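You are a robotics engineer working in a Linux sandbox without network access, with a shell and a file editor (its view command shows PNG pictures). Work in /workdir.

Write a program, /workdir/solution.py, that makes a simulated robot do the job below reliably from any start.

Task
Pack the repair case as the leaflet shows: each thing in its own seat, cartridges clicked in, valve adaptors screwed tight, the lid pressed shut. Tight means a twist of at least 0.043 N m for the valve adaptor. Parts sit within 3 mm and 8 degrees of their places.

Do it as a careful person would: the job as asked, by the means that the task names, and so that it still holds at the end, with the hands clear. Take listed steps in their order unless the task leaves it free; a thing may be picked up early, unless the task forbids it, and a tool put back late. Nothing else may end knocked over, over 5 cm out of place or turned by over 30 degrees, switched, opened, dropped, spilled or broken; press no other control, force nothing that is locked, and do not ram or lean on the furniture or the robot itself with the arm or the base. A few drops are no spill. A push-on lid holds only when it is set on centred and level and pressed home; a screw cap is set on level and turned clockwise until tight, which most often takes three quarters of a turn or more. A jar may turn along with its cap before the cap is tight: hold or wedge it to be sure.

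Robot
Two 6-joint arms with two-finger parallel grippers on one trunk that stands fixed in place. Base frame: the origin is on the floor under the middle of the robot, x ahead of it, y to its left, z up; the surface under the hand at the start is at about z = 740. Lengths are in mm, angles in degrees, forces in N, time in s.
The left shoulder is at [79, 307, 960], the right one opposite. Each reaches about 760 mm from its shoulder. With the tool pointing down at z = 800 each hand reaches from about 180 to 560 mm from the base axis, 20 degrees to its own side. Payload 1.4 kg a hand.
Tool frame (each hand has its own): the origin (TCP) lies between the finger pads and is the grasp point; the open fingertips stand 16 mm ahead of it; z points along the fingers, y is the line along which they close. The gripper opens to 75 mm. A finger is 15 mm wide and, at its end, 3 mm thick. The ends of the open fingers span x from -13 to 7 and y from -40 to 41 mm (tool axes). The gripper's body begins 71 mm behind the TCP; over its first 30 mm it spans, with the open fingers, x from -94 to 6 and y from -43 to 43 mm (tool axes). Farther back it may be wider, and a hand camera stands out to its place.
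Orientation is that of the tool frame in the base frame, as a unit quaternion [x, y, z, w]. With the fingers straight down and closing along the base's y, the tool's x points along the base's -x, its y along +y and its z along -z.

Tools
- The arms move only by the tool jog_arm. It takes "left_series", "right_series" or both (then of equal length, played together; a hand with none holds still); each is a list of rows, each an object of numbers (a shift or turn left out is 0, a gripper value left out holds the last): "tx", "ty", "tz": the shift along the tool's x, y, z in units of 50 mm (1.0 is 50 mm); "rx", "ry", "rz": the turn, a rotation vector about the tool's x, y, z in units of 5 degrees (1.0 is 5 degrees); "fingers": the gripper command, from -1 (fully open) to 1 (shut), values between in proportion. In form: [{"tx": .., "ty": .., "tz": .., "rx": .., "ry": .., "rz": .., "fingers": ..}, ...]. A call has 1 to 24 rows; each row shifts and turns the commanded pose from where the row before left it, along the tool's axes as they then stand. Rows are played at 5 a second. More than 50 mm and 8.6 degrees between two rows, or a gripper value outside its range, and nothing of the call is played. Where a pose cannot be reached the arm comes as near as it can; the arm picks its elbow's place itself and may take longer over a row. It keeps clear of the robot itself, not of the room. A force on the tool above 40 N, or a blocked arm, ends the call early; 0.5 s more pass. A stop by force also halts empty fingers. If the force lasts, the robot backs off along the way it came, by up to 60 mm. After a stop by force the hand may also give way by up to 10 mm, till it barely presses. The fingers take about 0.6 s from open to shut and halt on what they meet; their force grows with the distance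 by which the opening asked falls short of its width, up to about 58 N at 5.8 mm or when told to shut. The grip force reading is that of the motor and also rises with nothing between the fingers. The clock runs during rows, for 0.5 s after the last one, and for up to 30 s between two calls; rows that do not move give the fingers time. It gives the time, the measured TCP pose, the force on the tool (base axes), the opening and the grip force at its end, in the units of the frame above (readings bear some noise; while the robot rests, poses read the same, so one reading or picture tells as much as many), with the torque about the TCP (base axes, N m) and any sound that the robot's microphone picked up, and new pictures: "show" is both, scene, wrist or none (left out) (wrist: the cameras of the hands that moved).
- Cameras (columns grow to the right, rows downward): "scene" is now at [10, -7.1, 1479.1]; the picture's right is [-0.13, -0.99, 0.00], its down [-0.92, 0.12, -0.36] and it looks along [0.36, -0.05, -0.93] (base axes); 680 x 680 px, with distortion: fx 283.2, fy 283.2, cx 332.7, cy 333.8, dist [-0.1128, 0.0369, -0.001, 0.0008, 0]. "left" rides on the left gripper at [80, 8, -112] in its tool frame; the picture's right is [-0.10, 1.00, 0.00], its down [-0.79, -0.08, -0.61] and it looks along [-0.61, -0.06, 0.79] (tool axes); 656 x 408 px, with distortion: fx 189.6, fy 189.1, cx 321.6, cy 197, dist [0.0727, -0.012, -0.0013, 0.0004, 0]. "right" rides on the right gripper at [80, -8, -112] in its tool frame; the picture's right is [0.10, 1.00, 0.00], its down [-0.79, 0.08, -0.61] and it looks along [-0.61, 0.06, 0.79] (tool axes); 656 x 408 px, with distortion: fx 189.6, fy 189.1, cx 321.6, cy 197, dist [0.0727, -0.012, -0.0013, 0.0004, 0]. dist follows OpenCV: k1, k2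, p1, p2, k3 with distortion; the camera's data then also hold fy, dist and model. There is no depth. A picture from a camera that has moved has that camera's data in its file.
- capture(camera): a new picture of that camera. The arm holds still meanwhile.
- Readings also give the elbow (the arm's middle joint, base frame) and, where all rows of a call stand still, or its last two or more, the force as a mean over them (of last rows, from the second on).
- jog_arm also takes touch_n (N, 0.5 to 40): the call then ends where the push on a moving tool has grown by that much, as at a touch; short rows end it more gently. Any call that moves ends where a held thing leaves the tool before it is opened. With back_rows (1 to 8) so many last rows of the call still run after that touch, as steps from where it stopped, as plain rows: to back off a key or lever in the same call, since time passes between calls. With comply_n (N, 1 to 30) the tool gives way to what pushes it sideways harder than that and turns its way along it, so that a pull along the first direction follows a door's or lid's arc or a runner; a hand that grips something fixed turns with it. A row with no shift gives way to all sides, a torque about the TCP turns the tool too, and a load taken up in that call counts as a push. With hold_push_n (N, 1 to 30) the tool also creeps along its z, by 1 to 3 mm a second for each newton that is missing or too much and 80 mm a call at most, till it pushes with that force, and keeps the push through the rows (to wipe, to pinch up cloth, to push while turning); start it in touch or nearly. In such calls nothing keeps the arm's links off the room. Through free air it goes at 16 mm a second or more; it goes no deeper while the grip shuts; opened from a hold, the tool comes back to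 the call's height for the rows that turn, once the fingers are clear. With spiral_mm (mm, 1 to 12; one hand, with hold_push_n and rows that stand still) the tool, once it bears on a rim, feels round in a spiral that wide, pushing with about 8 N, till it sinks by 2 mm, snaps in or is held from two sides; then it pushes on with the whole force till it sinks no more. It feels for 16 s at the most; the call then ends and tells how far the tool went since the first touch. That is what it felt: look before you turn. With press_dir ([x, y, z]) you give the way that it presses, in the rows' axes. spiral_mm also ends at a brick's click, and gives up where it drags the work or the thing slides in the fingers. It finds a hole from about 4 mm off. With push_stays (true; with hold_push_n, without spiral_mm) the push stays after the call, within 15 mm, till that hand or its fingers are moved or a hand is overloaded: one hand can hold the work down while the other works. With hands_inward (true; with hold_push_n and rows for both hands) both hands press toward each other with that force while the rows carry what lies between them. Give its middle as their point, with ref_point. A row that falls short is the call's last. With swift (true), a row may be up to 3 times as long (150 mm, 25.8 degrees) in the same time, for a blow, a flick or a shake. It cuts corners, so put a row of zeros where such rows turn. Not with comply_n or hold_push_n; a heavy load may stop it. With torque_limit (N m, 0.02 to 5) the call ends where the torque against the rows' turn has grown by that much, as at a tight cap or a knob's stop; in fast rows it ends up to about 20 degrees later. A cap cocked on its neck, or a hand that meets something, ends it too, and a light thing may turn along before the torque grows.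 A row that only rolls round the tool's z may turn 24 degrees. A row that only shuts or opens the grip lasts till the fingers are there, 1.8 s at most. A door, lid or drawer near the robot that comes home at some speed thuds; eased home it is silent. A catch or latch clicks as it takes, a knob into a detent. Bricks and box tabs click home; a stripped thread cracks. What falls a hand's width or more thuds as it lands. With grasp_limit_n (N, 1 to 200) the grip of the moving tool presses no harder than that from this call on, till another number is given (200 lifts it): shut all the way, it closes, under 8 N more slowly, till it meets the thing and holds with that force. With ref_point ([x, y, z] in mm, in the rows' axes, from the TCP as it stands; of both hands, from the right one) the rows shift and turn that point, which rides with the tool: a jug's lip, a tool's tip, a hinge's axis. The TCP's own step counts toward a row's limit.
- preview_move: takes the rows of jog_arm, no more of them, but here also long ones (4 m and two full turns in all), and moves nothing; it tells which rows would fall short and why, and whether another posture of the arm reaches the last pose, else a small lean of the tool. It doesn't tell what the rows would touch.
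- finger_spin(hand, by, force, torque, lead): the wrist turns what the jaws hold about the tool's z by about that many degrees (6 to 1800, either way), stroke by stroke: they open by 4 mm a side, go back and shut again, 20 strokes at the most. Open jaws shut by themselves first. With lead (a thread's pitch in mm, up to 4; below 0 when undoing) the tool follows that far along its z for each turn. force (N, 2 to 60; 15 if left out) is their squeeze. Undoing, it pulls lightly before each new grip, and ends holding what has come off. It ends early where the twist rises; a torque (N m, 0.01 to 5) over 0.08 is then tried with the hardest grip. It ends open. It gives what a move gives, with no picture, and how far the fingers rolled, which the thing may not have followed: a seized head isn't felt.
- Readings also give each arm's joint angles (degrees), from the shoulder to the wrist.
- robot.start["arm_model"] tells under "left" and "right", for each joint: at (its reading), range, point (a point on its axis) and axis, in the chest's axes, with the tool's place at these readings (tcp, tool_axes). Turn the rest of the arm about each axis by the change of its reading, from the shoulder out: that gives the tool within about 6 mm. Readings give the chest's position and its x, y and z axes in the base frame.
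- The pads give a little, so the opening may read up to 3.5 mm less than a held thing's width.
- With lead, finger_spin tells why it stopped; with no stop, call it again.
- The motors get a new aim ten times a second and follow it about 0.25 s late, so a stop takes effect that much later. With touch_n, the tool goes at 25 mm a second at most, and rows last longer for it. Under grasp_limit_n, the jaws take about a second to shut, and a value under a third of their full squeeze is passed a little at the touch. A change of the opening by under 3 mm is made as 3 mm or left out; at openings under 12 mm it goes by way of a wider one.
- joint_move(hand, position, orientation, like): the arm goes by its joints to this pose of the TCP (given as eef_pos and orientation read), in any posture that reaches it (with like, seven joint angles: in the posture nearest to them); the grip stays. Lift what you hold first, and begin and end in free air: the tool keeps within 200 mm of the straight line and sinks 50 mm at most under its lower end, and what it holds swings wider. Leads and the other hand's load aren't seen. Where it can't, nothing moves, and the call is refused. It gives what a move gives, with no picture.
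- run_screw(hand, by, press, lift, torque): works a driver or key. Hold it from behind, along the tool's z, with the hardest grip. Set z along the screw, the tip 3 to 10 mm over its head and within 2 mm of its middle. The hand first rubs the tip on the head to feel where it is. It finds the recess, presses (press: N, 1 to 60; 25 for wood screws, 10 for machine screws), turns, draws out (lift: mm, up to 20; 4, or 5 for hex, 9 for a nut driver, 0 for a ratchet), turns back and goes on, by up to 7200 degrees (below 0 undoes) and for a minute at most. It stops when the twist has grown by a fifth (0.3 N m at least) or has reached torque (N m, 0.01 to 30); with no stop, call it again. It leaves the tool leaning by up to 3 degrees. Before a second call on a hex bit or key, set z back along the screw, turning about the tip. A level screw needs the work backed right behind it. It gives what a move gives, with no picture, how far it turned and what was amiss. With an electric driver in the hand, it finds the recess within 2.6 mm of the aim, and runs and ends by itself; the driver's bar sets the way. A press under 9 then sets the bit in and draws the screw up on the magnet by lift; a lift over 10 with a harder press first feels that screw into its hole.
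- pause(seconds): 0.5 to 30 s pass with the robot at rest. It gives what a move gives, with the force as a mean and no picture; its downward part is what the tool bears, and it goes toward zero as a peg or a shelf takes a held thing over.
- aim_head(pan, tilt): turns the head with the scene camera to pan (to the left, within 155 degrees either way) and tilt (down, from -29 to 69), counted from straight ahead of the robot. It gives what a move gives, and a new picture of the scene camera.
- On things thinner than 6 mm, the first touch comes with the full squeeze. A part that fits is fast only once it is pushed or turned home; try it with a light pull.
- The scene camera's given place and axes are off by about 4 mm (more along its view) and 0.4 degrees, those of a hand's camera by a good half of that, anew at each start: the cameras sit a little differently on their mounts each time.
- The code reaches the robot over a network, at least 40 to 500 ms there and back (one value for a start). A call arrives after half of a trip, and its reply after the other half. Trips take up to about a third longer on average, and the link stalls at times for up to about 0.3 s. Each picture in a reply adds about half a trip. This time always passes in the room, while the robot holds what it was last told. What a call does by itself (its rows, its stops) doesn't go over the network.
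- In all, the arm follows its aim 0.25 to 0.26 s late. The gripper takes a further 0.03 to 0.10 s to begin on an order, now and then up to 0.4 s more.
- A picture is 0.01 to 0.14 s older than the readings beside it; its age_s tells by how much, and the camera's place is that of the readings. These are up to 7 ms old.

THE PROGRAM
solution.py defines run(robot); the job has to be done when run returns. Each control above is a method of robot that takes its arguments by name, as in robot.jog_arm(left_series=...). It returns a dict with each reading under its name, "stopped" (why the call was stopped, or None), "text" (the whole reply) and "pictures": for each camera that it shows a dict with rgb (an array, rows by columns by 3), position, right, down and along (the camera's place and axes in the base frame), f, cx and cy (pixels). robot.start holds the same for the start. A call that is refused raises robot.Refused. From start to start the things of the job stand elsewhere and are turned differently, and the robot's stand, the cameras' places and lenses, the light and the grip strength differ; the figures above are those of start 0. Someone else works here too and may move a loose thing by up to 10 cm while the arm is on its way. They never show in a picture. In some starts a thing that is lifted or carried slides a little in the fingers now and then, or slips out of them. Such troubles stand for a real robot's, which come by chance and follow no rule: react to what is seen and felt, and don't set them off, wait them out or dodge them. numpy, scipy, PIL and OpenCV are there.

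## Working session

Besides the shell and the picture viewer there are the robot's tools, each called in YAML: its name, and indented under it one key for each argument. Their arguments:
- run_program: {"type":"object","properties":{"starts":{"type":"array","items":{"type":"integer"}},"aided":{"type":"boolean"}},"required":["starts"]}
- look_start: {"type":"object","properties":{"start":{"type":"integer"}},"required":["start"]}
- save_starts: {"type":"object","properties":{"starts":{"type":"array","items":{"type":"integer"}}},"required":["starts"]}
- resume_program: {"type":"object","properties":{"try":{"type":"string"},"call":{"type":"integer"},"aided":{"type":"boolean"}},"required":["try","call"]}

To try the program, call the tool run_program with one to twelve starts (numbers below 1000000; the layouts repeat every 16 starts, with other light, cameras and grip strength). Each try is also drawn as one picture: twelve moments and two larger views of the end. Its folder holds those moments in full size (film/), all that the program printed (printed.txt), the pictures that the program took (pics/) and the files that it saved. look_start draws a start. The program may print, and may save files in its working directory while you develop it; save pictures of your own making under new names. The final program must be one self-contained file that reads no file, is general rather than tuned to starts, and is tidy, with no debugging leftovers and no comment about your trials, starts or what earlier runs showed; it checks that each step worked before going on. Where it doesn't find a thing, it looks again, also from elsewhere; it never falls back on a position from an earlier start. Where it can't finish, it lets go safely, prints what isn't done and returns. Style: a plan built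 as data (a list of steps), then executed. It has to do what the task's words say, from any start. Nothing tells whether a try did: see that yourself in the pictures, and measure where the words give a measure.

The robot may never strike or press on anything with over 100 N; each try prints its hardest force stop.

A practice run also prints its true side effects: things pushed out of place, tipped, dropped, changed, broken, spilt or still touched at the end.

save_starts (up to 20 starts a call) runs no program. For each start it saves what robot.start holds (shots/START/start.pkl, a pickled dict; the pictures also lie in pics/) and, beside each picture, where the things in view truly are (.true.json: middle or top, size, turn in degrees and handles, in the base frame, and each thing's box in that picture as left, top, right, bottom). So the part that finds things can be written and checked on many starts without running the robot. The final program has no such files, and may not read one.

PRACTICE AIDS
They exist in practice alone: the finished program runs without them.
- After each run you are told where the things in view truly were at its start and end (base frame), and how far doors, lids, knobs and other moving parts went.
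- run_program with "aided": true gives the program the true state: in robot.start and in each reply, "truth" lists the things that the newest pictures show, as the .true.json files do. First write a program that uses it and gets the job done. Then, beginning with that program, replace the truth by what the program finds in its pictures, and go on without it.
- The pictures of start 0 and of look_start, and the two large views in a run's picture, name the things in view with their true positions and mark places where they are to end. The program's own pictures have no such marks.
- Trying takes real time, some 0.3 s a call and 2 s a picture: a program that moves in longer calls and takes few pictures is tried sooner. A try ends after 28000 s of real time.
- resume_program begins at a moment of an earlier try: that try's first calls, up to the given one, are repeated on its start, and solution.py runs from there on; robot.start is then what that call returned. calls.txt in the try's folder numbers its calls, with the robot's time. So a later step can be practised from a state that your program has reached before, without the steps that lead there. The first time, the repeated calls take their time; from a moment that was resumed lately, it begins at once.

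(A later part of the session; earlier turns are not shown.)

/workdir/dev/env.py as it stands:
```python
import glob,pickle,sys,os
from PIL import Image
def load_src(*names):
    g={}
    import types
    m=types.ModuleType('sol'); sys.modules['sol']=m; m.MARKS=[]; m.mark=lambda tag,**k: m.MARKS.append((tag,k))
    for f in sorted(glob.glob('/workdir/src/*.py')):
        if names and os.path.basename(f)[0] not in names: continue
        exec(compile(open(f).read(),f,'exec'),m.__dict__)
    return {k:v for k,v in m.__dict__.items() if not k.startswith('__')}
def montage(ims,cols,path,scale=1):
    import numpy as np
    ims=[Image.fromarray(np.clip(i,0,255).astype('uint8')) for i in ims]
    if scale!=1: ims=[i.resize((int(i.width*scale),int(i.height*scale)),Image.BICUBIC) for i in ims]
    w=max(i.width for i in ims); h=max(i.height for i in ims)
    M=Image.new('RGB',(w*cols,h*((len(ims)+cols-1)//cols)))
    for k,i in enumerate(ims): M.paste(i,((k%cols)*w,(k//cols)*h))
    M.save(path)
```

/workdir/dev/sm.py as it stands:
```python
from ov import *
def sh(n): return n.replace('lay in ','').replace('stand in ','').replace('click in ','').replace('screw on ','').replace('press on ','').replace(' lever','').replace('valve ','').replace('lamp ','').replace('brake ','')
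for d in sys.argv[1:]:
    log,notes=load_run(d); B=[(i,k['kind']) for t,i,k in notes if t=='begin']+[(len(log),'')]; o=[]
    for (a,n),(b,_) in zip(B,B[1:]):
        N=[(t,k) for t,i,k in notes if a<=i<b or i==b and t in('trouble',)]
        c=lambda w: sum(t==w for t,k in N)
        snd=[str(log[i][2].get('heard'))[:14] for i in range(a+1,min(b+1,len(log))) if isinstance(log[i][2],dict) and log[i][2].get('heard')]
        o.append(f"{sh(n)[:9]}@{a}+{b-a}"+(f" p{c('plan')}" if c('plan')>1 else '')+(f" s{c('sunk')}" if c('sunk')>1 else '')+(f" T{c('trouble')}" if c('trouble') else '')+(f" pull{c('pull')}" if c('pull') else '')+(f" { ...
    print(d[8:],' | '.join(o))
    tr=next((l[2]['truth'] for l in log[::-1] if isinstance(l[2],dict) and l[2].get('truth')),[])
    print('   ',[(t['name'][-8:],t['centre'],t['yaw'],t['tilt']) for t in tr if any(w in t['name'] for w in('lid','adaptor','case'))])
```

run_program:
  starts: [22,23,24,42]
  aided: true

```text
start 22: the program ran to its end; ended at 3739 s after 1640 calls; force stops 0; side effects: none; picture: runs/028_start22/film.png
truly, at the start (base frame, mm): repair case middle [431.0, 4.0, 751.0], turned -1.0 degrees; tyre lever middle [484.0, 332.0, 746.0], turned 29.0 degrees; tyre lever middle [254.0, 373.0, 746.0], turned 83.0 degrees; tyre lever middle [607.0, 386.0, 746.0], turned -10.0 degrees; rim tape middle [388.0, 382.0, 748.0], turned -62.0 degrees; patch tin middle [444.0, 206.0, 749.0], turned 56.0 degrees; round spoke key middle [306.0, 168.0, 746.0], turned 158.0 degrees; brake pad middle [587.0, 273.0, 747.0], turned 35.0 degrees; brake pad middle [318.0, 499.0, 747.0], turned -172.0 degrees; glue pot middle [500.0, 163.0, 755.0], turned 3.0 degrees; marking chalk middle [408.0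, 260.0, 755.0], turned 90.0 degrees; inflator head middle [497.0, 498.0, 755.0], turned 126.0 degrees; lamp cell middle [630.0, 445.0, 755.0], turned -111.0 degrees; lamp cell middle [629.0, 74.0, 755.0], turned -161.0 degrees; gas cartridge middle [425.0, -126.0, 751.0], turned -172.0 degrees; gas cartridge middle [339.0, -330.0, 751.0], turned 15.0 degrees
truly, at the end (base frame, mm): repair case middle [413.0, 162.0, 751.0], turned -5.0 degrees; tyre lever middle [343.0, 229.0, 752.0], turned -4.0 degrees; tyre lever middle [341.0, 198.0, 752.0], turned -4.0 degrees; tyre lever middle [338.0, 166.0, 752.0], turned -5.0 degrees; rim tape middle [303.0, 120.0, 754.0], turned 99.0 degrees; patch tin middle [358.0, 116.0, 755.0], turned -66.0 degrees; round spoke key middle [408.0, 109.0, 752.0], turned -176.0 degrees; brake pad middle [472.0, 108.0, 753.0], turned -5.0 degrees; brake pad middle [446.0, 110.0, 753.0], turned -4.0 degrees; glue pot middle [501.0, 95.0, 761.0], turned 45.0 degrees; marking chalk middle [531.0, 91.0, 761.0], turned -139.0 degrees; inflator head middle [503.0, 134.0, 761.0], turned -103.0 degrees; lamp cell middle [535.0, 217.0, 761.0], turned -116.0 degrees; lamp cell middle [533.0, 191.0, 761.0], turned 14.0 degrees; gas cartridge middle [460.0, 216.0, 759.0], turned -4.0 degrees; gas cartridge middle [457.0, 178.0, 759.0], turned -6.0 degrees
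lay in patch tin: the patch tin is not where it was
real 3340 cpu 224

start 23: the program ran to its end; ended at 3076 s after 1264 calls; force stops 0; side effects: none; picture: runs/028_start23/film.png
truly, at the start (base frame, mm): repair case middle [326.0, 82.0, 751.0], turned -88.0 degrees; tyre lever middle [466.0, 353.0, 746.0], turned -114.0 degrees; tyre lever middle [358.0, 374.0, 746.0], turned 118.0 degrees; tyre lever middle [414.0, 530.0, 746.0], turned 15.0 degrees; rim tape middle [279.0, 383.0, 748.0], turned 68.0 degrees; patch tin middle [466.0, 154.0, 749.0], turned 57.0 degrees; round spoke key middle [475.0, 224.0, 746.0], turned -74.0 degrees; brake pad middle [233.0, 508.0, 747.0], turned 162.0 degrees; brake pad middle [217.0, 297.0, 747.0], turned -130.0 degrees; glue pot middle [177.0, 391.0, 755.0], turned 96.0 degrees; marking chalk middle [175.0, 9.0, 755.0], turned 38.0 degrees; inflator head middle [415.0, 268.0, 755.0], turned 127.0 degrees; lamp cell middle [545.0, 362.0, 755.0], turned -4.0 degrees; lamp cell middle [178.0, 480.0, 755.0], turned -47.0 degrees; gas cartridge middle [209.0, -265.0, 751.0], turned -69.0 degrees; gas cartridge middle [190.0, -481.0, 751.0], turned -176.0 degrees
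truly, at the end (base frame, mm): repair case middle [326.0, 81.0, 751.0], turned -88.0 degrees; tyre lever middle [383.0, 160.0, 752.0], turned -88.0 degrees; tyre lever middle [352.0, 158.0, 752.0], turned -88.0 degrees; tyre lever middle [321.0, 157.0, 752.0], turned -88.0 degrees; rim tape middle [271.0, 187.0, 754.0], turned 10.0 degrees; patch tin middle [273.0, 132.0, 755.0], turned -91.0 degrees; round spoke key middle [271.0, 82.0, 752.0], turned 123.0 degrees; brake pad middle [276.0, 44.0, 753.0], turned 91.0 degrees; brake pad middle [277.0, 18.0, 753.0], turned -89.0 degrees; marking chalk middle [173.0, 7.0, 755.0], turned 37.0 degrees; inflator head middle [307.0, -11.0, 761.0], turned -52.0 degrees; lamp cell middle [393.0, -34.0, 761.0], turned -47.0 degrees; lamp cell middle [366.0, -35.0, 761.0], turned 91.0 degrees; gas cartridge middle [346.0, 40.0, 759.0], turned -89.0 degrees; gas cartridge middle [384.0, 41.0, 759.0], turned -88.0 degrees; valve adaptor middle [337.0, -39.0, 760.0], turned -135.0 degrees
lay in brake pad 1: the brake pad is not where it was
stand in chalk: the chalk is not where it was
stand in chalk: the arm was stopped
stand in chalk: the chalk does not go into its seat
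stand in chalk: the arm was stopped
stand in chalk: the chalk is not where it was
stand in chalk: the chalk is out of reach
FAILED stand in chalk
stand in glue pot: the arm was stopped
stand in glue pot: the arm was stopped
stand in glue pot: the arm was stopped
stand in glue pot: the arm was stopped
stand in glue pot: the arm was stopped
stand in glue pot: the arm was stopped
FAILED stand in glue pot
real 2700 cpu 313

start 24: the program ran to its end; ended at 2499 s after 1083 calls; force stops 0; side effects: none; picture: runs/028_start24/film.png
truly, at the start (base frame, mm): repair case middle [436.0, -111.0, 751.0], turned -106.0 degrees; tyre lever middle [492.0, 316.0, 746.0], turned -138.0 degrees; tyre lever middle [335.0, 320.0, 746.0], turned 11.0 degrees; tyre lever middle [640.0, 168.0, 746.0], turned 164.0 degrees; rim tape middle [430.0, 156.0, 748.0], turned 60.0 degrees; patch tin middle [353.0, 125.0, 749.0], turned -40.0 degrees; round spoke key middle [252.0, -97.0, 746.0], turned -152.0 degrees; brake pad middle [533.0, 175.0, 747.0], turned 102.0 degrees; brake pad middle [273.0, 65.0, 747.0], turned -100.0 degrees; glue pot middle [347.0, 219.0, 755.0], turned -1.0 degrees; marking chalk middle [425.0, 259.0, 755.0], turned -156.0 degrees; inflator head middle [272.0, 126.0, 755.0], turned -160.0 degrees; lamp cell middle [326.0, 254.0, 755.0], turned -9.0 degrees; lamp cell middle [483.0, 172.0, 755.0], turned -120.0 degrees; gas cartridge middle [366.0, -354.0, 751.0], turned -104.0 degrees; gas cartridge middle [260.0, -501.0, 751.0], turned 141.0 degrees
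truly, at the end (base frame, mm): repair case middle [373.0, -52.0, 751.0], turned -108.0 degrees; tyre lever middle [454.0, 1.0, 752.0], turned -108.0 degrees; tyre lever middle [424.0, 11.0, 752.0], turned -108.0 degrees; tyre lever middle [394.0, 20.0, 752.0], turned -109.0 degrees; rim tape middle [358.0, 67.0, 754.0], turned -154.0 degrees; patch tin middle [341.0, 14.0, 755.0], turned 91.0 degrees; round spoke key middle [322.0, -33.0, 752.0], turned -65.0 degrees; brake pad middle [306.0, -94.0, 753.0], turned 72.0 degrees; brake pad middle [314.0, -70.0, 753.0], turned 72.0 degrees; glue pot middle [287.0, -122.0, 761.0], turned -19.0 degrees; marking chalk middle [275.0, -150.0, 761.0], turned 112.0 degrees; inflator head middle [324.0, -133.0, 761.0], turned -14.0 degrees; lamp cell middle [396.0, -184.0, 761.0], turned 139.0 degrees; lamp cell middle [371.0, -176.0, 761.0], turned 102.0 degrees; gas cartridge middle [414.0, -110.0, 759.0], turned -108.0 degrees; gas cartridge middle [378.0, -98.0, 759.0], turned -108.0 degrees
real 2125 cpu 154

start 42: the program ran to its end; ended at 2808 s after 1173 calls; force stops 0; side effects: none; picture: runs/028_start42/film.png
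truly, at the start (base frame, mm): repair case middle [353.0, -64.0, 751.0], turned -90.0 degrees; tyre lever middle [428.0, 326.0, 746.0], turned -84.0 degrees; tyre lever middle [266.0, 280.0, 746.0], turned -51.0 degrees; tyre lever middle [529.0, 334.0, 746.0], turned -168.0 degrees; rim tape middle [204.0, 382.0, 748.0], turned -95.0 degrees; patch tin middle [365.0, 357.0, 749.0], turned -117.0 degrees; round spoke key middle [494.0, 72.0, 746.0], turned 40.0 degrees; brake pad middle [185.0, 284.0, 747.0], turned 173.0 degrees; brake pad middle [333.0, 176.0, 747.0], turned 174.0 degrees; glue pot middle [503.0, 230.0, 755.0], turned 12.0 degrees; marking chalk middle [345.0, 415.0, 755.0], turned -171.0 degrees; inflator head middle [321.0, 121.0, 755.0], turned -131.0 degrees; lamp cell middle [453.0, 132.0, 755.0], turned 108.0 degrees; lamp cell middle [656.0, 297.0, 755.0], turned -153.0 degrees; gas cartridge middle [253.0, -398.0, 751.0], turned -20.0 degrees; gas cartridge middle [212.0, -541.0, 751.0], turned 42.0 degrees
truly, at the end (base frame, mm): repair case middle [341.0, -52.0, 751.0], turned -98.0 degrees; tyre lever middle [411.0, 14.0, 752.0], turned -99.0 degrees; tyre lever middle [380.0, 18.0, 752.0], turned -99.0 degrees; tyre lever middle [349.0, 23.0, 752.0], turned -98.0 degrees; rim tape middle [306.0, 62.0, 754.0], turned 109.0 degrees; patch tin middle [297.0, 7.0, 755.0], turned -35.0 degrees; round spoke key middle [287.0, -42.0, 752.0], turned -163.0 degrees; brake pad middle [282.0, -106.0, 753.0], turned -98.0 degrees; brake pad middle [286.0, -80.0, 753.0], turned -97.0 degrees; glue pot middle [269.0, -136.0, 761.0], turned -40.0 degrees; marking chalk middle [264.0, -163.0, 764.0], turned 139.0 degrees; inflator head middle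 [307.0, -140.0, 761.0], turned 131.0 degrees; lamp cell middle [389.0, -178.0, 761.0], turned 134.0 degrees; lamp cell middle [360.0, -175.0, 761.0], turned 1.0 degrees; gas cartridge middle [354.0, -97.0, 759.0], turned -98.0 degrees; gas cartridge middle [391.0, -102.0, 759.0], turned -98.0 degrees
screw on valve adaptor 2: the fingers missed the valve adaptor
stand in lamp cell 2: the fingers missed the lamp cell
real 2487 cpu 196
```

```bash
cd /workdir/dev; python3 sm.py ../runs/028_start* 2>&1 | cut -c1-900; python3 show.py ../runs/028_start42 "chalk" "lid" "cell 2" | fold -w 220; python3 show.py ../runs/028_start23 "chalk" "pot" | fold -w 220
```

```text
028_start22 look roun@0+60 | bring the@60+75 p4 | green@135+33 | yellow@168+29 | blue@197+36 | cartridge@233+53 p2 ['snap'] | cartridge@286+45 p2 ['snap'] | spoke key@331+25 | patch tin@356+36 p2 T1 | rim tape@392+28 | pad 1@420+28 | pad 2@448+56 s3 | adaptor 1@504+384 p2 | adaptor 2@888+513 p2 | cell 1@1401+51 p2 | cell 2@1452+50 p2 | inflator @1502+30 | chalk@1532+20 | glue pot@1552+28 | lid@1580+58 p2 ['snap'] | stand cle@1638+3
    [('air case', [413.0, 162.0, 751.0], -5.0, 0)]
028_start23 look roun@0+64 | bring the@64+0 | green@64+35 | yellow@99+33 | blue@132+38 | cartridge@170+45 p2 ['snap'] | cartridge@215+175 p3 pull6 ['snap'] | spoke key@390+31 | patch tin@421+30 | rim tape@451+26 | pad 1@477+37 p2 T1 | pad 2@514+26 | adaptor 1@540+166 p2 | adaptor 2@706+176 p2 | cell 1@882+33 | cell 2@915+27 | inflator @942+29 | chalk@971+209 p4 s8 T6 pull1 | glue pot@1180+48 p6 T6 | lid@1228+33 ['snap'] | stand cle@1261+4
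    [('air case', [326.0, 81.0, 751.0], -88.0, 0), (' adaptor', [337.0, -39.0, 760.0], -135.0, 0)]
028_start24 look roun@0+54 | bring the@54+75 p3 | green@129+56 p2 | yellow@185+32 | blue@217+28 | cartridge@245+41 ['snap'] | cartridge@286+30 ['snap'] | spoke key@316+37 | patch tin@353+30 | rim tape@383+29 | pad 1@412+33 | pad 2@445+32 | adaptor 1@477+167 p2 | adaptor 2@644+168 p3 | cell 1@812+52 p2 | cell 2@864+48 p2 | inflator @912+37 | chalk@949+36 | glue pot@985+37 | lid@1022+58 p2 ['snap'] | stand cle@1080+4
    [('air case', [373.0, -52.0, 751.0], -108.0, 0)]
028_start42 look roun@0+59 | bring the@59+64 p3 | green@123+52 p2 | yellow@175+34 | blue@209+33 | cartridge@242+28 ['snap'] | cartridge@270+43 p2 ['snap'] | spoke key@313+34 | patch tin@347+24 | rim tape@371+27 | pad 1@398+31 | pad 2@429+43 p2 | adaptor 1@472+135 | adaptor 2@607+199 p3 T1 | cell 1@806+61 p2 | cell 2@867+151 p6 T1 pull1 | inflator @1018+30 | chalk@1048+41 | glue pot@1089+25 | lid@1114+56 s2 ['snap'] | stand cle@1170+4
    [('air case', [341.0, -52.0, 751.0], -98.0, 0)]

begin867 kind=stand in lamp cell 2 | plan867 kind=lamp cell cost=16.4 side=left tilt=30 | thing873 0.66 [2.7 -1.9 -2.0 -.0 .0 .0] | touch876 rise=-8.4 elbow=51 lean=31 | thing877 0.56 [11.1 -1.0 -9.5 -.0 .0 -.0] | shut88
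4 opening=.0 off=-1.8 3.5 tips=-6.6 | trouble885 why=the fingers missed the lamp cell | follow889 score=.8 change=.0 -.0 .0 .0 -.0 -.1 | pull889 kind=lamp cell cost=47 tilt=36 way=-87 -97 elbow=54 | thing893 0.76 [-1.9 -
1.2 .8 -.0 -.0 -3.5] | thing895 0.83 [-.9 -2.7 1.4 -.0 -.0 -.6] | pin895 rise=.6 joints=-8.2 67 55 24 80 75 | thing897 0.84 [-1.2 -2.6 3.1 -.0 -.0 -.3] | pin897 rise=-1.5 joints=-8.0 67 55 23 80 75 | rest901 off=7.4 -.4 
-1.8 kind=lamp cell score=1.0 | pulled904 share=.7 off=6.4 10.4 -9.1 kind=lamp cell score=1.0 | follow907 score=.8 change=.0 .0 .0 .0 -.0 -.0 | plan927 kind=lamp cell cost=33 side=left tilt=23 | thing930 0.88 [.4 -.0 -1.
6 -.0 .0 -1.0] | touch933 rise=-.2 elbow=55 lean=22 | thing934 0.85 [.6 1.7 -1.4 .0 -.0 -.1] | shut940 opening=10.8 off=-7.6 -2.4 tips=4.4 | plan948 kind=lamp cell cost=20 side=right tilt=45 | thing954 0.63 [4.9 -14.5 -1
3.3 .0 -.0 -175] | plan954 kind=lamp cell cost=21 side=left tilt=38 | thing960 0.74 [-6.9 29 -2.1 -.0 -.0 176] | plan960 kind=lamp cell cost=20 side=right tilt=45 | thing964 0.61 [6.6 6.3 .0 -.0 -.0 -1.1] | touch967 rise
=-3.7 elbow=57 lean=45 | thing968 0.57 [-2.1 -1.7 -.7 -.0 -.0 1.7] | shut974 opening=10.8 off=-3.4 -.7 tips=-.4 | plan982 kind=lamp cell cost=1.7 side=right direct tilt=.0 | thing986 0.97 [3.6 -2.8 -5.0 -.0 -.0 .0] | tou
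ch990 rise=6.0 elbow=70 lean=.9 finely | thing991 0.74 [-1.4 .4 -3.2 .0 .0 .0] | shut998 opening=11.2 off=2.2 .8 tips=11.4 | again1001 likeness=None | load1001 0.63 [-.6 .9 -.0 .0 .0 .0] | held1003 0.64 | over1003 gap=15
.9 change=.0 3.1 .0 -1.0 2.1 .0 lean=1.0 | held1010 0.75 | over1010 gap=16.2 change=.0 3.1 .0 -.9 .2 .0 lean=.9 | held1015 0.59 | sunk1015 elbow=117 lean=1.0 gaps=-10.4 -10.2 off=-.6 -.8 -1.3 -1.3 -.2 .2 | packed1018 sco
re=.8 off=-.3 -1.2 .8 | 
begin1048 kind=stand in chalk | plan1048 kind=chalk cost=3.6 side=left direct tilt=.0 | thing1052 0.90 [1.0 -.7 -3.4 .0 .0 -.0] | touch1055 rise=1.6 elbow=122 lean=.6 finely | thing1056 0.80 [-1.4 2.7 -2.9 .0 -.0 .0] | s
hut1060 opening=11.0 off=-.5 -.5 tips=11.5 | again1063 likeness=None | load1063 0.18 [-.2 -2.0 -.0 .0 .0 -.0] | held1066 0.59 | over1066 gap=16.0 change=.0 1.8 .0 -1.4 2.4 .0 lean=.5 | held1071 0.57 | over1071 gap=15.8 c
hange=.0 1.8 .0 -.7 .9 .0 lean=.7 | held1078 0.58 | over1078 gap=13.1 change=.0 1.5 .0 2.4 -.1 .0 lean=.5 | held1083 0.64 | over1083 gap=13.0 change=.0 1.5 .0 .1 .8 .0 lean=.3 | held1086 0.34 | sunk1086 elbow=54 lean=2.4
 gaps=-9.6 -9.3 off=.1 -.2 -.5 -.7 1.5 .1 | packed1089 score=.9 off=-.4 -.2 .4 | 
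begin1114 kind=press on lid | plan1114 kind=lid cost=1.4 side=right direct tilt=.0 | thing1119 0.87 [-6.8 3.1 -1.0 .0 .0 .4] | touch1122 rise=-2.5 elbow=91 lean=.5 finely | thing1123 0.85 [.7 -.7 -2.5 -.0 -.0 .1] | shut1
125 opening=13.7 off=.7 .1 tips=36 | again1128 likeness=None | load1128 0.84 [.2 -.7 -.0 -.0 -.0 -.0] | case1131 0.54 [.5 1.8 .2 .1 -.2 -.6] | held1131 0.07/0.18@1 | lid1131 score=85 change=-.4 .3 -.0 | over1131 gap=24 c
hange=.0 4.7 .0 -1.5 3.4 -.4 lean=.9 rough | case1133 0.59 [-.8 -1.7 .0 -.0 .2 .1] | held1133 0.12/0.21@1 | lid1133 score=84 change=-.3 .3 -.0 | over1133 gap=13.9 change=.0 2.0 .0 -.2 -.8 -.1 lean=.4 | stood1134 gaps=-3.
7 29 past=-4.8 -7.8 corner=-1.0 -1.0 | slid1135 gaps=-9.6 27 past=4.7 -2.6 off=5.8 -4.0 -.0 | laid1136 gaps=-3.7 18.1 past=7.7 .0 off=6.7 .5 .3 | slid1137 gaps=-5.1 20 past=8.3 13.0 off=7.9 .6 .7 | laid1138 gaps=-.9 3.9 
past=8.1 16.2 off=-.2 -.8 .4 | case1139 0.52 [.2 .2 -.5 .2 .6 -.1] | held1139 0.12/0.20@7 | lid1139 score=80 change=.7 5.0 -.0 | sunk1139 elbow=92 lean=2.6 gaps=2.7 10.9 off=-8.4 -15.1 15.2 -.4 -1.4 .5 | case1141 0.49 [-
.7 .2 .5 -.2 -.3 -.0] | held1141 0.18 | lid1141 score=81 change=.6 4.3 -.0 | over1141 gap=13.6 change=.0 1.2 .0 .9 17.3 .5 lean=2.0 rough | case1143 0.57 [1.0 .7 .6 -.1 -.2 .2] | held1143 0.22 | lid1143 score=82 change=.
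4 4.4 -.0 | over1143 gap=11.4 change=.0 1.4 .0 2.0 3.3 -.1 lean=.1 | case1150 0.57 [-.2 -.6 -.1 .0 -.2 .1] | held1150 0.19 | lid1150 score=83 change=.4 3.8 -.0 | over1150 gap=10.4 change=.0 1.4 .0 .9 2.1 -.1 lean=.1 | st
ood1157 gaps=-7.7 23 past=-5.4 -.5 corner=-1.0 -1.0 | slid1158 gaps=-8.8 27 past=1.2 -.0 off=5.2 -4.2 .1 | laid1159 gaps=-7.5 13.5 past=1.7 -1.2 off=7.2 .0 .1 | slid1160 gaps=-7.5 23 past=2.1 1.0 off=10.3 .1 .3 | laid116
1 gaps=-5.5 -.5 past=.6 .5 off=.1 -1.0 -.1 | case1162 0.51 [-.2 -.3 -.1 .2 .5 -.2] | held1162 0.07/0.28@1 | lid1162 score=86 change=-.0 1.4 -.0 | sunk1162 elbow=92 lean=2.6 gaps=-8.7 -1.6 off=-.7 -.1 3.3 -.0 -1.4 .1 | 

begin971 kind=stand in chalk | pull971 kind=chalk cost=8.6 tilt=8.0 way=65 -113 elbow=114 | thing977 0.29 [15.0 -29 -3.6 -.0 .0 .0] | trouble977 why=the chalk is not where it was | follow981 score=.8 change=-1.6 -.8 -.0 
-.0 -.0 -.0 | strays1006 finds=[('chalk', np.float32(0.84), [573.0, -243.0, 746.0]), ('chalk', np.float32(0.82), [566.0, -127.0, 746.0]), ('chalk', np.float32(0.93), [173.0, 15.0, 755.0]), ('chalk', np.float32(0.8), [169
.0, 12.0, 755.0]), ('chalk', np.float32(0.8), [574.0, -247.0, 746.0]), ('chalk', np.float32(0.87), [570.0, 153.0, 746.0]), ('chalk', np.float32(0.72), [271.0, 136.0, 756.0])] | strays1010 finds=[('chalk', np.float32(0.84
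), [573.0, -243.0, 746.0]), ('chalk', np.float32(0.82), [566.0, -127.0, 746.0]), ('chalk', np.float32(0.93), [173.0, 15.0, 755.0]), ('chalk', np.float32(0.8), [169.0, 12.0, 755.0]), ('chalk', np.float32(0.8), [574.0, -24
7.0, 746.0]), ('chalk', np.float32(0.87), [570.0, 153.0, 746.0]), ('chalk', np.float32(0.72), [271.0, 136.0, 756.0]), ('chalk', np.float32(0.7), [274.0, 135.0, 756.0])] | plan1010 kind=chalk cost=17.3 side=right direct t
ilt=15.0 | trouble1012 why=the arm was stopped | follow1018 score=.8 change=.1 -1.9 -.0 -.0 -.0 .1 | plan1018 kind=chalk cost=19.6 side=left direct tilt=23 | thing1022 0.94 [.8 -3.9 -5.4 .0 .0 -.0] | touch1025 rise=-.3 e
lbow=107 lean=22 finely | thing1026 0.32 [5.3 -.6 6.3 -.0 -.0 -.0] | shut1030 opening=10.9 off=-.4 .4 tips=11.0 | again1033 likeness=None | load1033 -0.04 [-.7 -.3 .0 -.0 .0 .0] | held1035 0.61 | over1035 gap=14.3 change
=.0 2.4 .0 .9 -1.2 .0 lean=.5 | held1042 0.60 | over1042 gap=15.3 change=.0 2.4 .0 .1 .4 .0 lean=.4 | held1045 0.62 | sunk1045 elbow=95 lean=23 gaps=.2 .6 off=-.3 -1.0 9.4 .3 2.2 .7 | held1047 0.67 | over1047 gap=8.8 cha
nge=.0 1.6 .0 1.7 -1.8 .0 lean=1.0 | held1052 0.61 | over1052 gap=8.5 change=.0 1.4 .0 .9 .1 .0 lean=.8 | held1056 0.53 | sunk1056 elbow=95 lean=23 gaps=-.1 .4 off=-2.7 -1.0 9.2 .3 2.7 .8 | held1058 0.60 | over1058 gap=7
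.4 change=.0 1.0 .0 2.0 2.3 .0 lean=.7 | held1063 0.68 | over1063 gap=5.3 change=.0 .9 .0 .1 -.4 .0 lean=.9 | held1066 0.71 | sunk1066 elbow=95 lean=24 gaps=.3 .8 off=-1.4 -.2 9.5 .5 3.0 .9 | held1068 0.62 | over1068 gap
=8.4 change=.0 1.4 .0 .6 -.1 .0 lean=1.6 | held1071 0.72 | sunk1071 elbow=95 lean=23 gaps=.3 .9 off=-1.7 -1.0 9.6 .0 2.9 1.0 | held1073 0.60 | over1073 gap=6.6 change=.0 1.0 .0 2.5 .8 .0 lean=1.1 | held1076 0.63 | over10
76 gap=6.2 change=.0 1.0 .0 -.7 -.3 .0 lean=1.4 | held1080 0.46/0.49@-5 | sunk1080 elbow=95 lean=24 gaps=-.1 .5 off=-3.5 -1.0 9.2 -.0 3.1 .8 | held1082 0.63 | over1082 gap=7.8 change=.0 1.0 .0 2.3 3.1 .0 lean=1.1 | held1
088 0.61 | over1088 gap=5.1 change=.0 .9 .0 .0 -.5 .0 lean=1.0 | held1094 0.64 | sunk1094 elbow=95 lean=23 gaps=-.4 .1 off=-1.0 -1.8 8.9 -.1 2.8 1.0 | held1096 0.59 | over1096 gap=9.7 change=.0 1.4 .0 1.7 2.4 .0 lean=.9 
| held1102 0.64 | over1102 gap=6.3 change=.0 1.1 .0 .7 -.7 .0 lean=.4 | held1110 0.57 | sunk1110 elbow=95 lean=23 gaps=.2 .6 off=-.4 -1.5 9.4 .0 2.2 .8 | held1112 0.64 | over1112 gap=6.3 change=.0 1.3 .0 2.8 -2.0 .0 lean
=1.8 | held1117 0.53 | over1117 gap=7.7 change=.0 1.3 .0 -.1 -.3 .0 lean=2.0 | held1119 0.46/0.47@-5 | sunk1119 elbow=95 lean=24 gaps=.2 .9 off=-5.1 -.8 9.6 .3 3.9 1.0 | trouble1120 why=the chalk does not go into its sea
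t | follow1130 score=.8 change=-1.9 .7 -.0 -.0 -.0 .3 | plan1130 kind=chalk cost=19.6 side=right direct tilt=7.5 | trouble1133 why=the arm was stopped | follow1140 score=.8 change=-.0 -.0 -.0 -.0 -.0 -.0 | plan1140 kind=
chalk cost=24 side=left direct tilt=15.0 | thing1144 0.31 [32 -15.2 8.9 .0 -.0 -.0] | trouble1144 why=the chalk is not where it was | follow1148 score=.8 change=-.0 .0 -.0 -.0 -.0 .0 | strays1173 finds=[('chalk', np.floa
t32(0.84), [573.0, -243.0, 746.0]), ('chalk', np.float32(0.82), [566.0, -127.0, 746.0]), ('chalk', np.float32(0.92), [171.0, 13.0, 755.0]), ('chalk', np.float32(0.81), [167.0, 9.0, 755.0]), ('chalk', np.float32(0.8), [57
6.0, -247.0, 746.0]), ('chalk', np.float32(0.87), [568.0, 153.0, 746.0]), ('chalk', np.float32(0.72), [272.0, 136.0, 756.0])] | strays1176 finds=[('chalk', np.float32(0.84), [573.0, -243.0, 746.0]), ('chalk', np.float32(
0.82), [566.0, -127.0, 746.0]), ('chalk', np.float32(0.92), [171.0, 13.0, 755.0]), ('chalk', np.float32(0.81), [167.0, 9.0, 755.0]), ('chalk', np.float32(0.8), [576.0, -247.0, 746.0]), ('chalk', np.float32(0.87), [568.0,
 153.0, 746.0]), ('chalk', np.float32(0.72), [272.0, 136.0, 756.0]), ('chalk', np.float32(0.7), [274.0, 134.0, 756.0])] | trouble1176 why=the chalk is out of reach | follow1180 score=.8 change=-.7 -2.6 -.0 -.0 -.0 .1 | 
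begin1180 kind=stand in glue pot | plan1180 kind=glue pot cost=16.2 side=left tilt=30 | trouble1182 why=the arm was stopped | follow1188 score=.8 change=.0 .0 -.0 -.0 -.0 -.0 | plan1188 kind=glue pot cost=23 side=left ti
lt=30 | trouble1190 why=the arm was stopped | follow1196 score=.8 change=.0 .0 -.0 -.0 -.0 .0 | plan1196 kind=glue pot cost=30 side=left tilt=30 | trouble1198 why=the arm was stopped | follow1204 score=.8 change=.0 -.0 -
.0 -.0 -.0 -.0 | plan1204 kind=glue pot cost=37 side=left tilt=30 | trouble1206 why=the arm was stopped | follow1212 score=.8 change=-.0 .0 -.0 -.0 -.0 -.0 | plan1212 kind=glue pot cost=44 side=left tilt=30 | trouble1214
 why=the arm was stopped | follow1220 score=.8 change=-.0 .0 -.0 -.0 -.0 -.0 | plan1220 kind=glue pot cost=51 side=left tilt=30 | trouble1222 why=the arm was stopped | follow1228 score=.8 change=-.0 .0 -.0 -.0 -.0 -.0 | 
```

```bash
cd /workdir; ls; wc -l src/*
```

```text
build.sh
dev
pics
runs
shots
solution.py
src
src_019
src_024
src_028
start0
truths.txt
v
   101 src/a_head.py
    84 src/b_mesh.py
    67 src/c_kin.py
   149 src/d_cam.py
   146 src/e_match.py
    84 src/f_case.py
   165 src/g_parts.py
   208 src/g_search.py
   260 src/h_arm.py
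    75 src/i_room.py
    57 src/j_calibrate.py
   132 src/k_grasp.py
   132 src/k_reach.py
   139 src/l_bench.py
   587 src/m_hands.py
   203 src/n_plan.py
  2589 total
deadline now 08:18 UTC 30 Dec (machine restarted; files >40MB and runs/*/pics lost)
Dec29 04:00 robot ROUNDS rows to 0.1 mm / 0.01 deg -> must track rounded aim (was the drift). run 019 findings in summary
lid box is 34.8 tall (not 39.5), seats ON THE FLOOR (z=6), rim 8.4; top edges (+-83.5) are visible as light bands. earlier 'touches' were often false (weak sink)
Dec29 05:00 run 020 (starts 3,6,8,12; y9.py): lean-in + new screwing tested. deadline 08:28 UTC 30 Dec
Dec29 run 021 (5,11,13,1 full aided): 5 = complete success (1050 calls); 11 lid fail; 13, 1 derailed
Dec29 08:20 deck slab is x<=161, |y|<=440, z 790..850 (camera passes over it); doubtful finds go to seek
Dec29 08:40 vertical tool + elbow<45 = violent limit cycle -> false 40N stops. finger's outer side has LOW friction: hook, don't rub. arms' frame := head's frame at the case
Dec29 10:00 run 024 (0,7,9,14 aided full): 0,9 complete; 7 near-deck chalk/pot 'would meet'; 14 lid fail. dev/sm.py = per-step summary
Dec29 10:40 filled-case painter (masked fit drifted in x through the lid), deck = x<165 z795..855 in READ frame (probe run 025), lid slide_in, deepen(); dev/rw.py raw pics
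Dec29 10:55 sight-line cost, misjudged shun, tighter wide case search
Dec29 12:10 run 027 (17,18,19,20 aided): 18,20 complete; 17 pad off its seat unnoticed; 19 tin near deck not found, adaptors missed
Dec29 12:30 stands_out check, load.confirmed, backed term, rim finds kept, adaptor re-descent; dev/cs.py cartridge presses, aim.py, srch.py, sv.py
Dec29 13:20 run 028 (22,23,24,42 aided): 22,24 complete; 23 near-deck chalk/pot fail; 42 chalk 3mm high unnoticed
```

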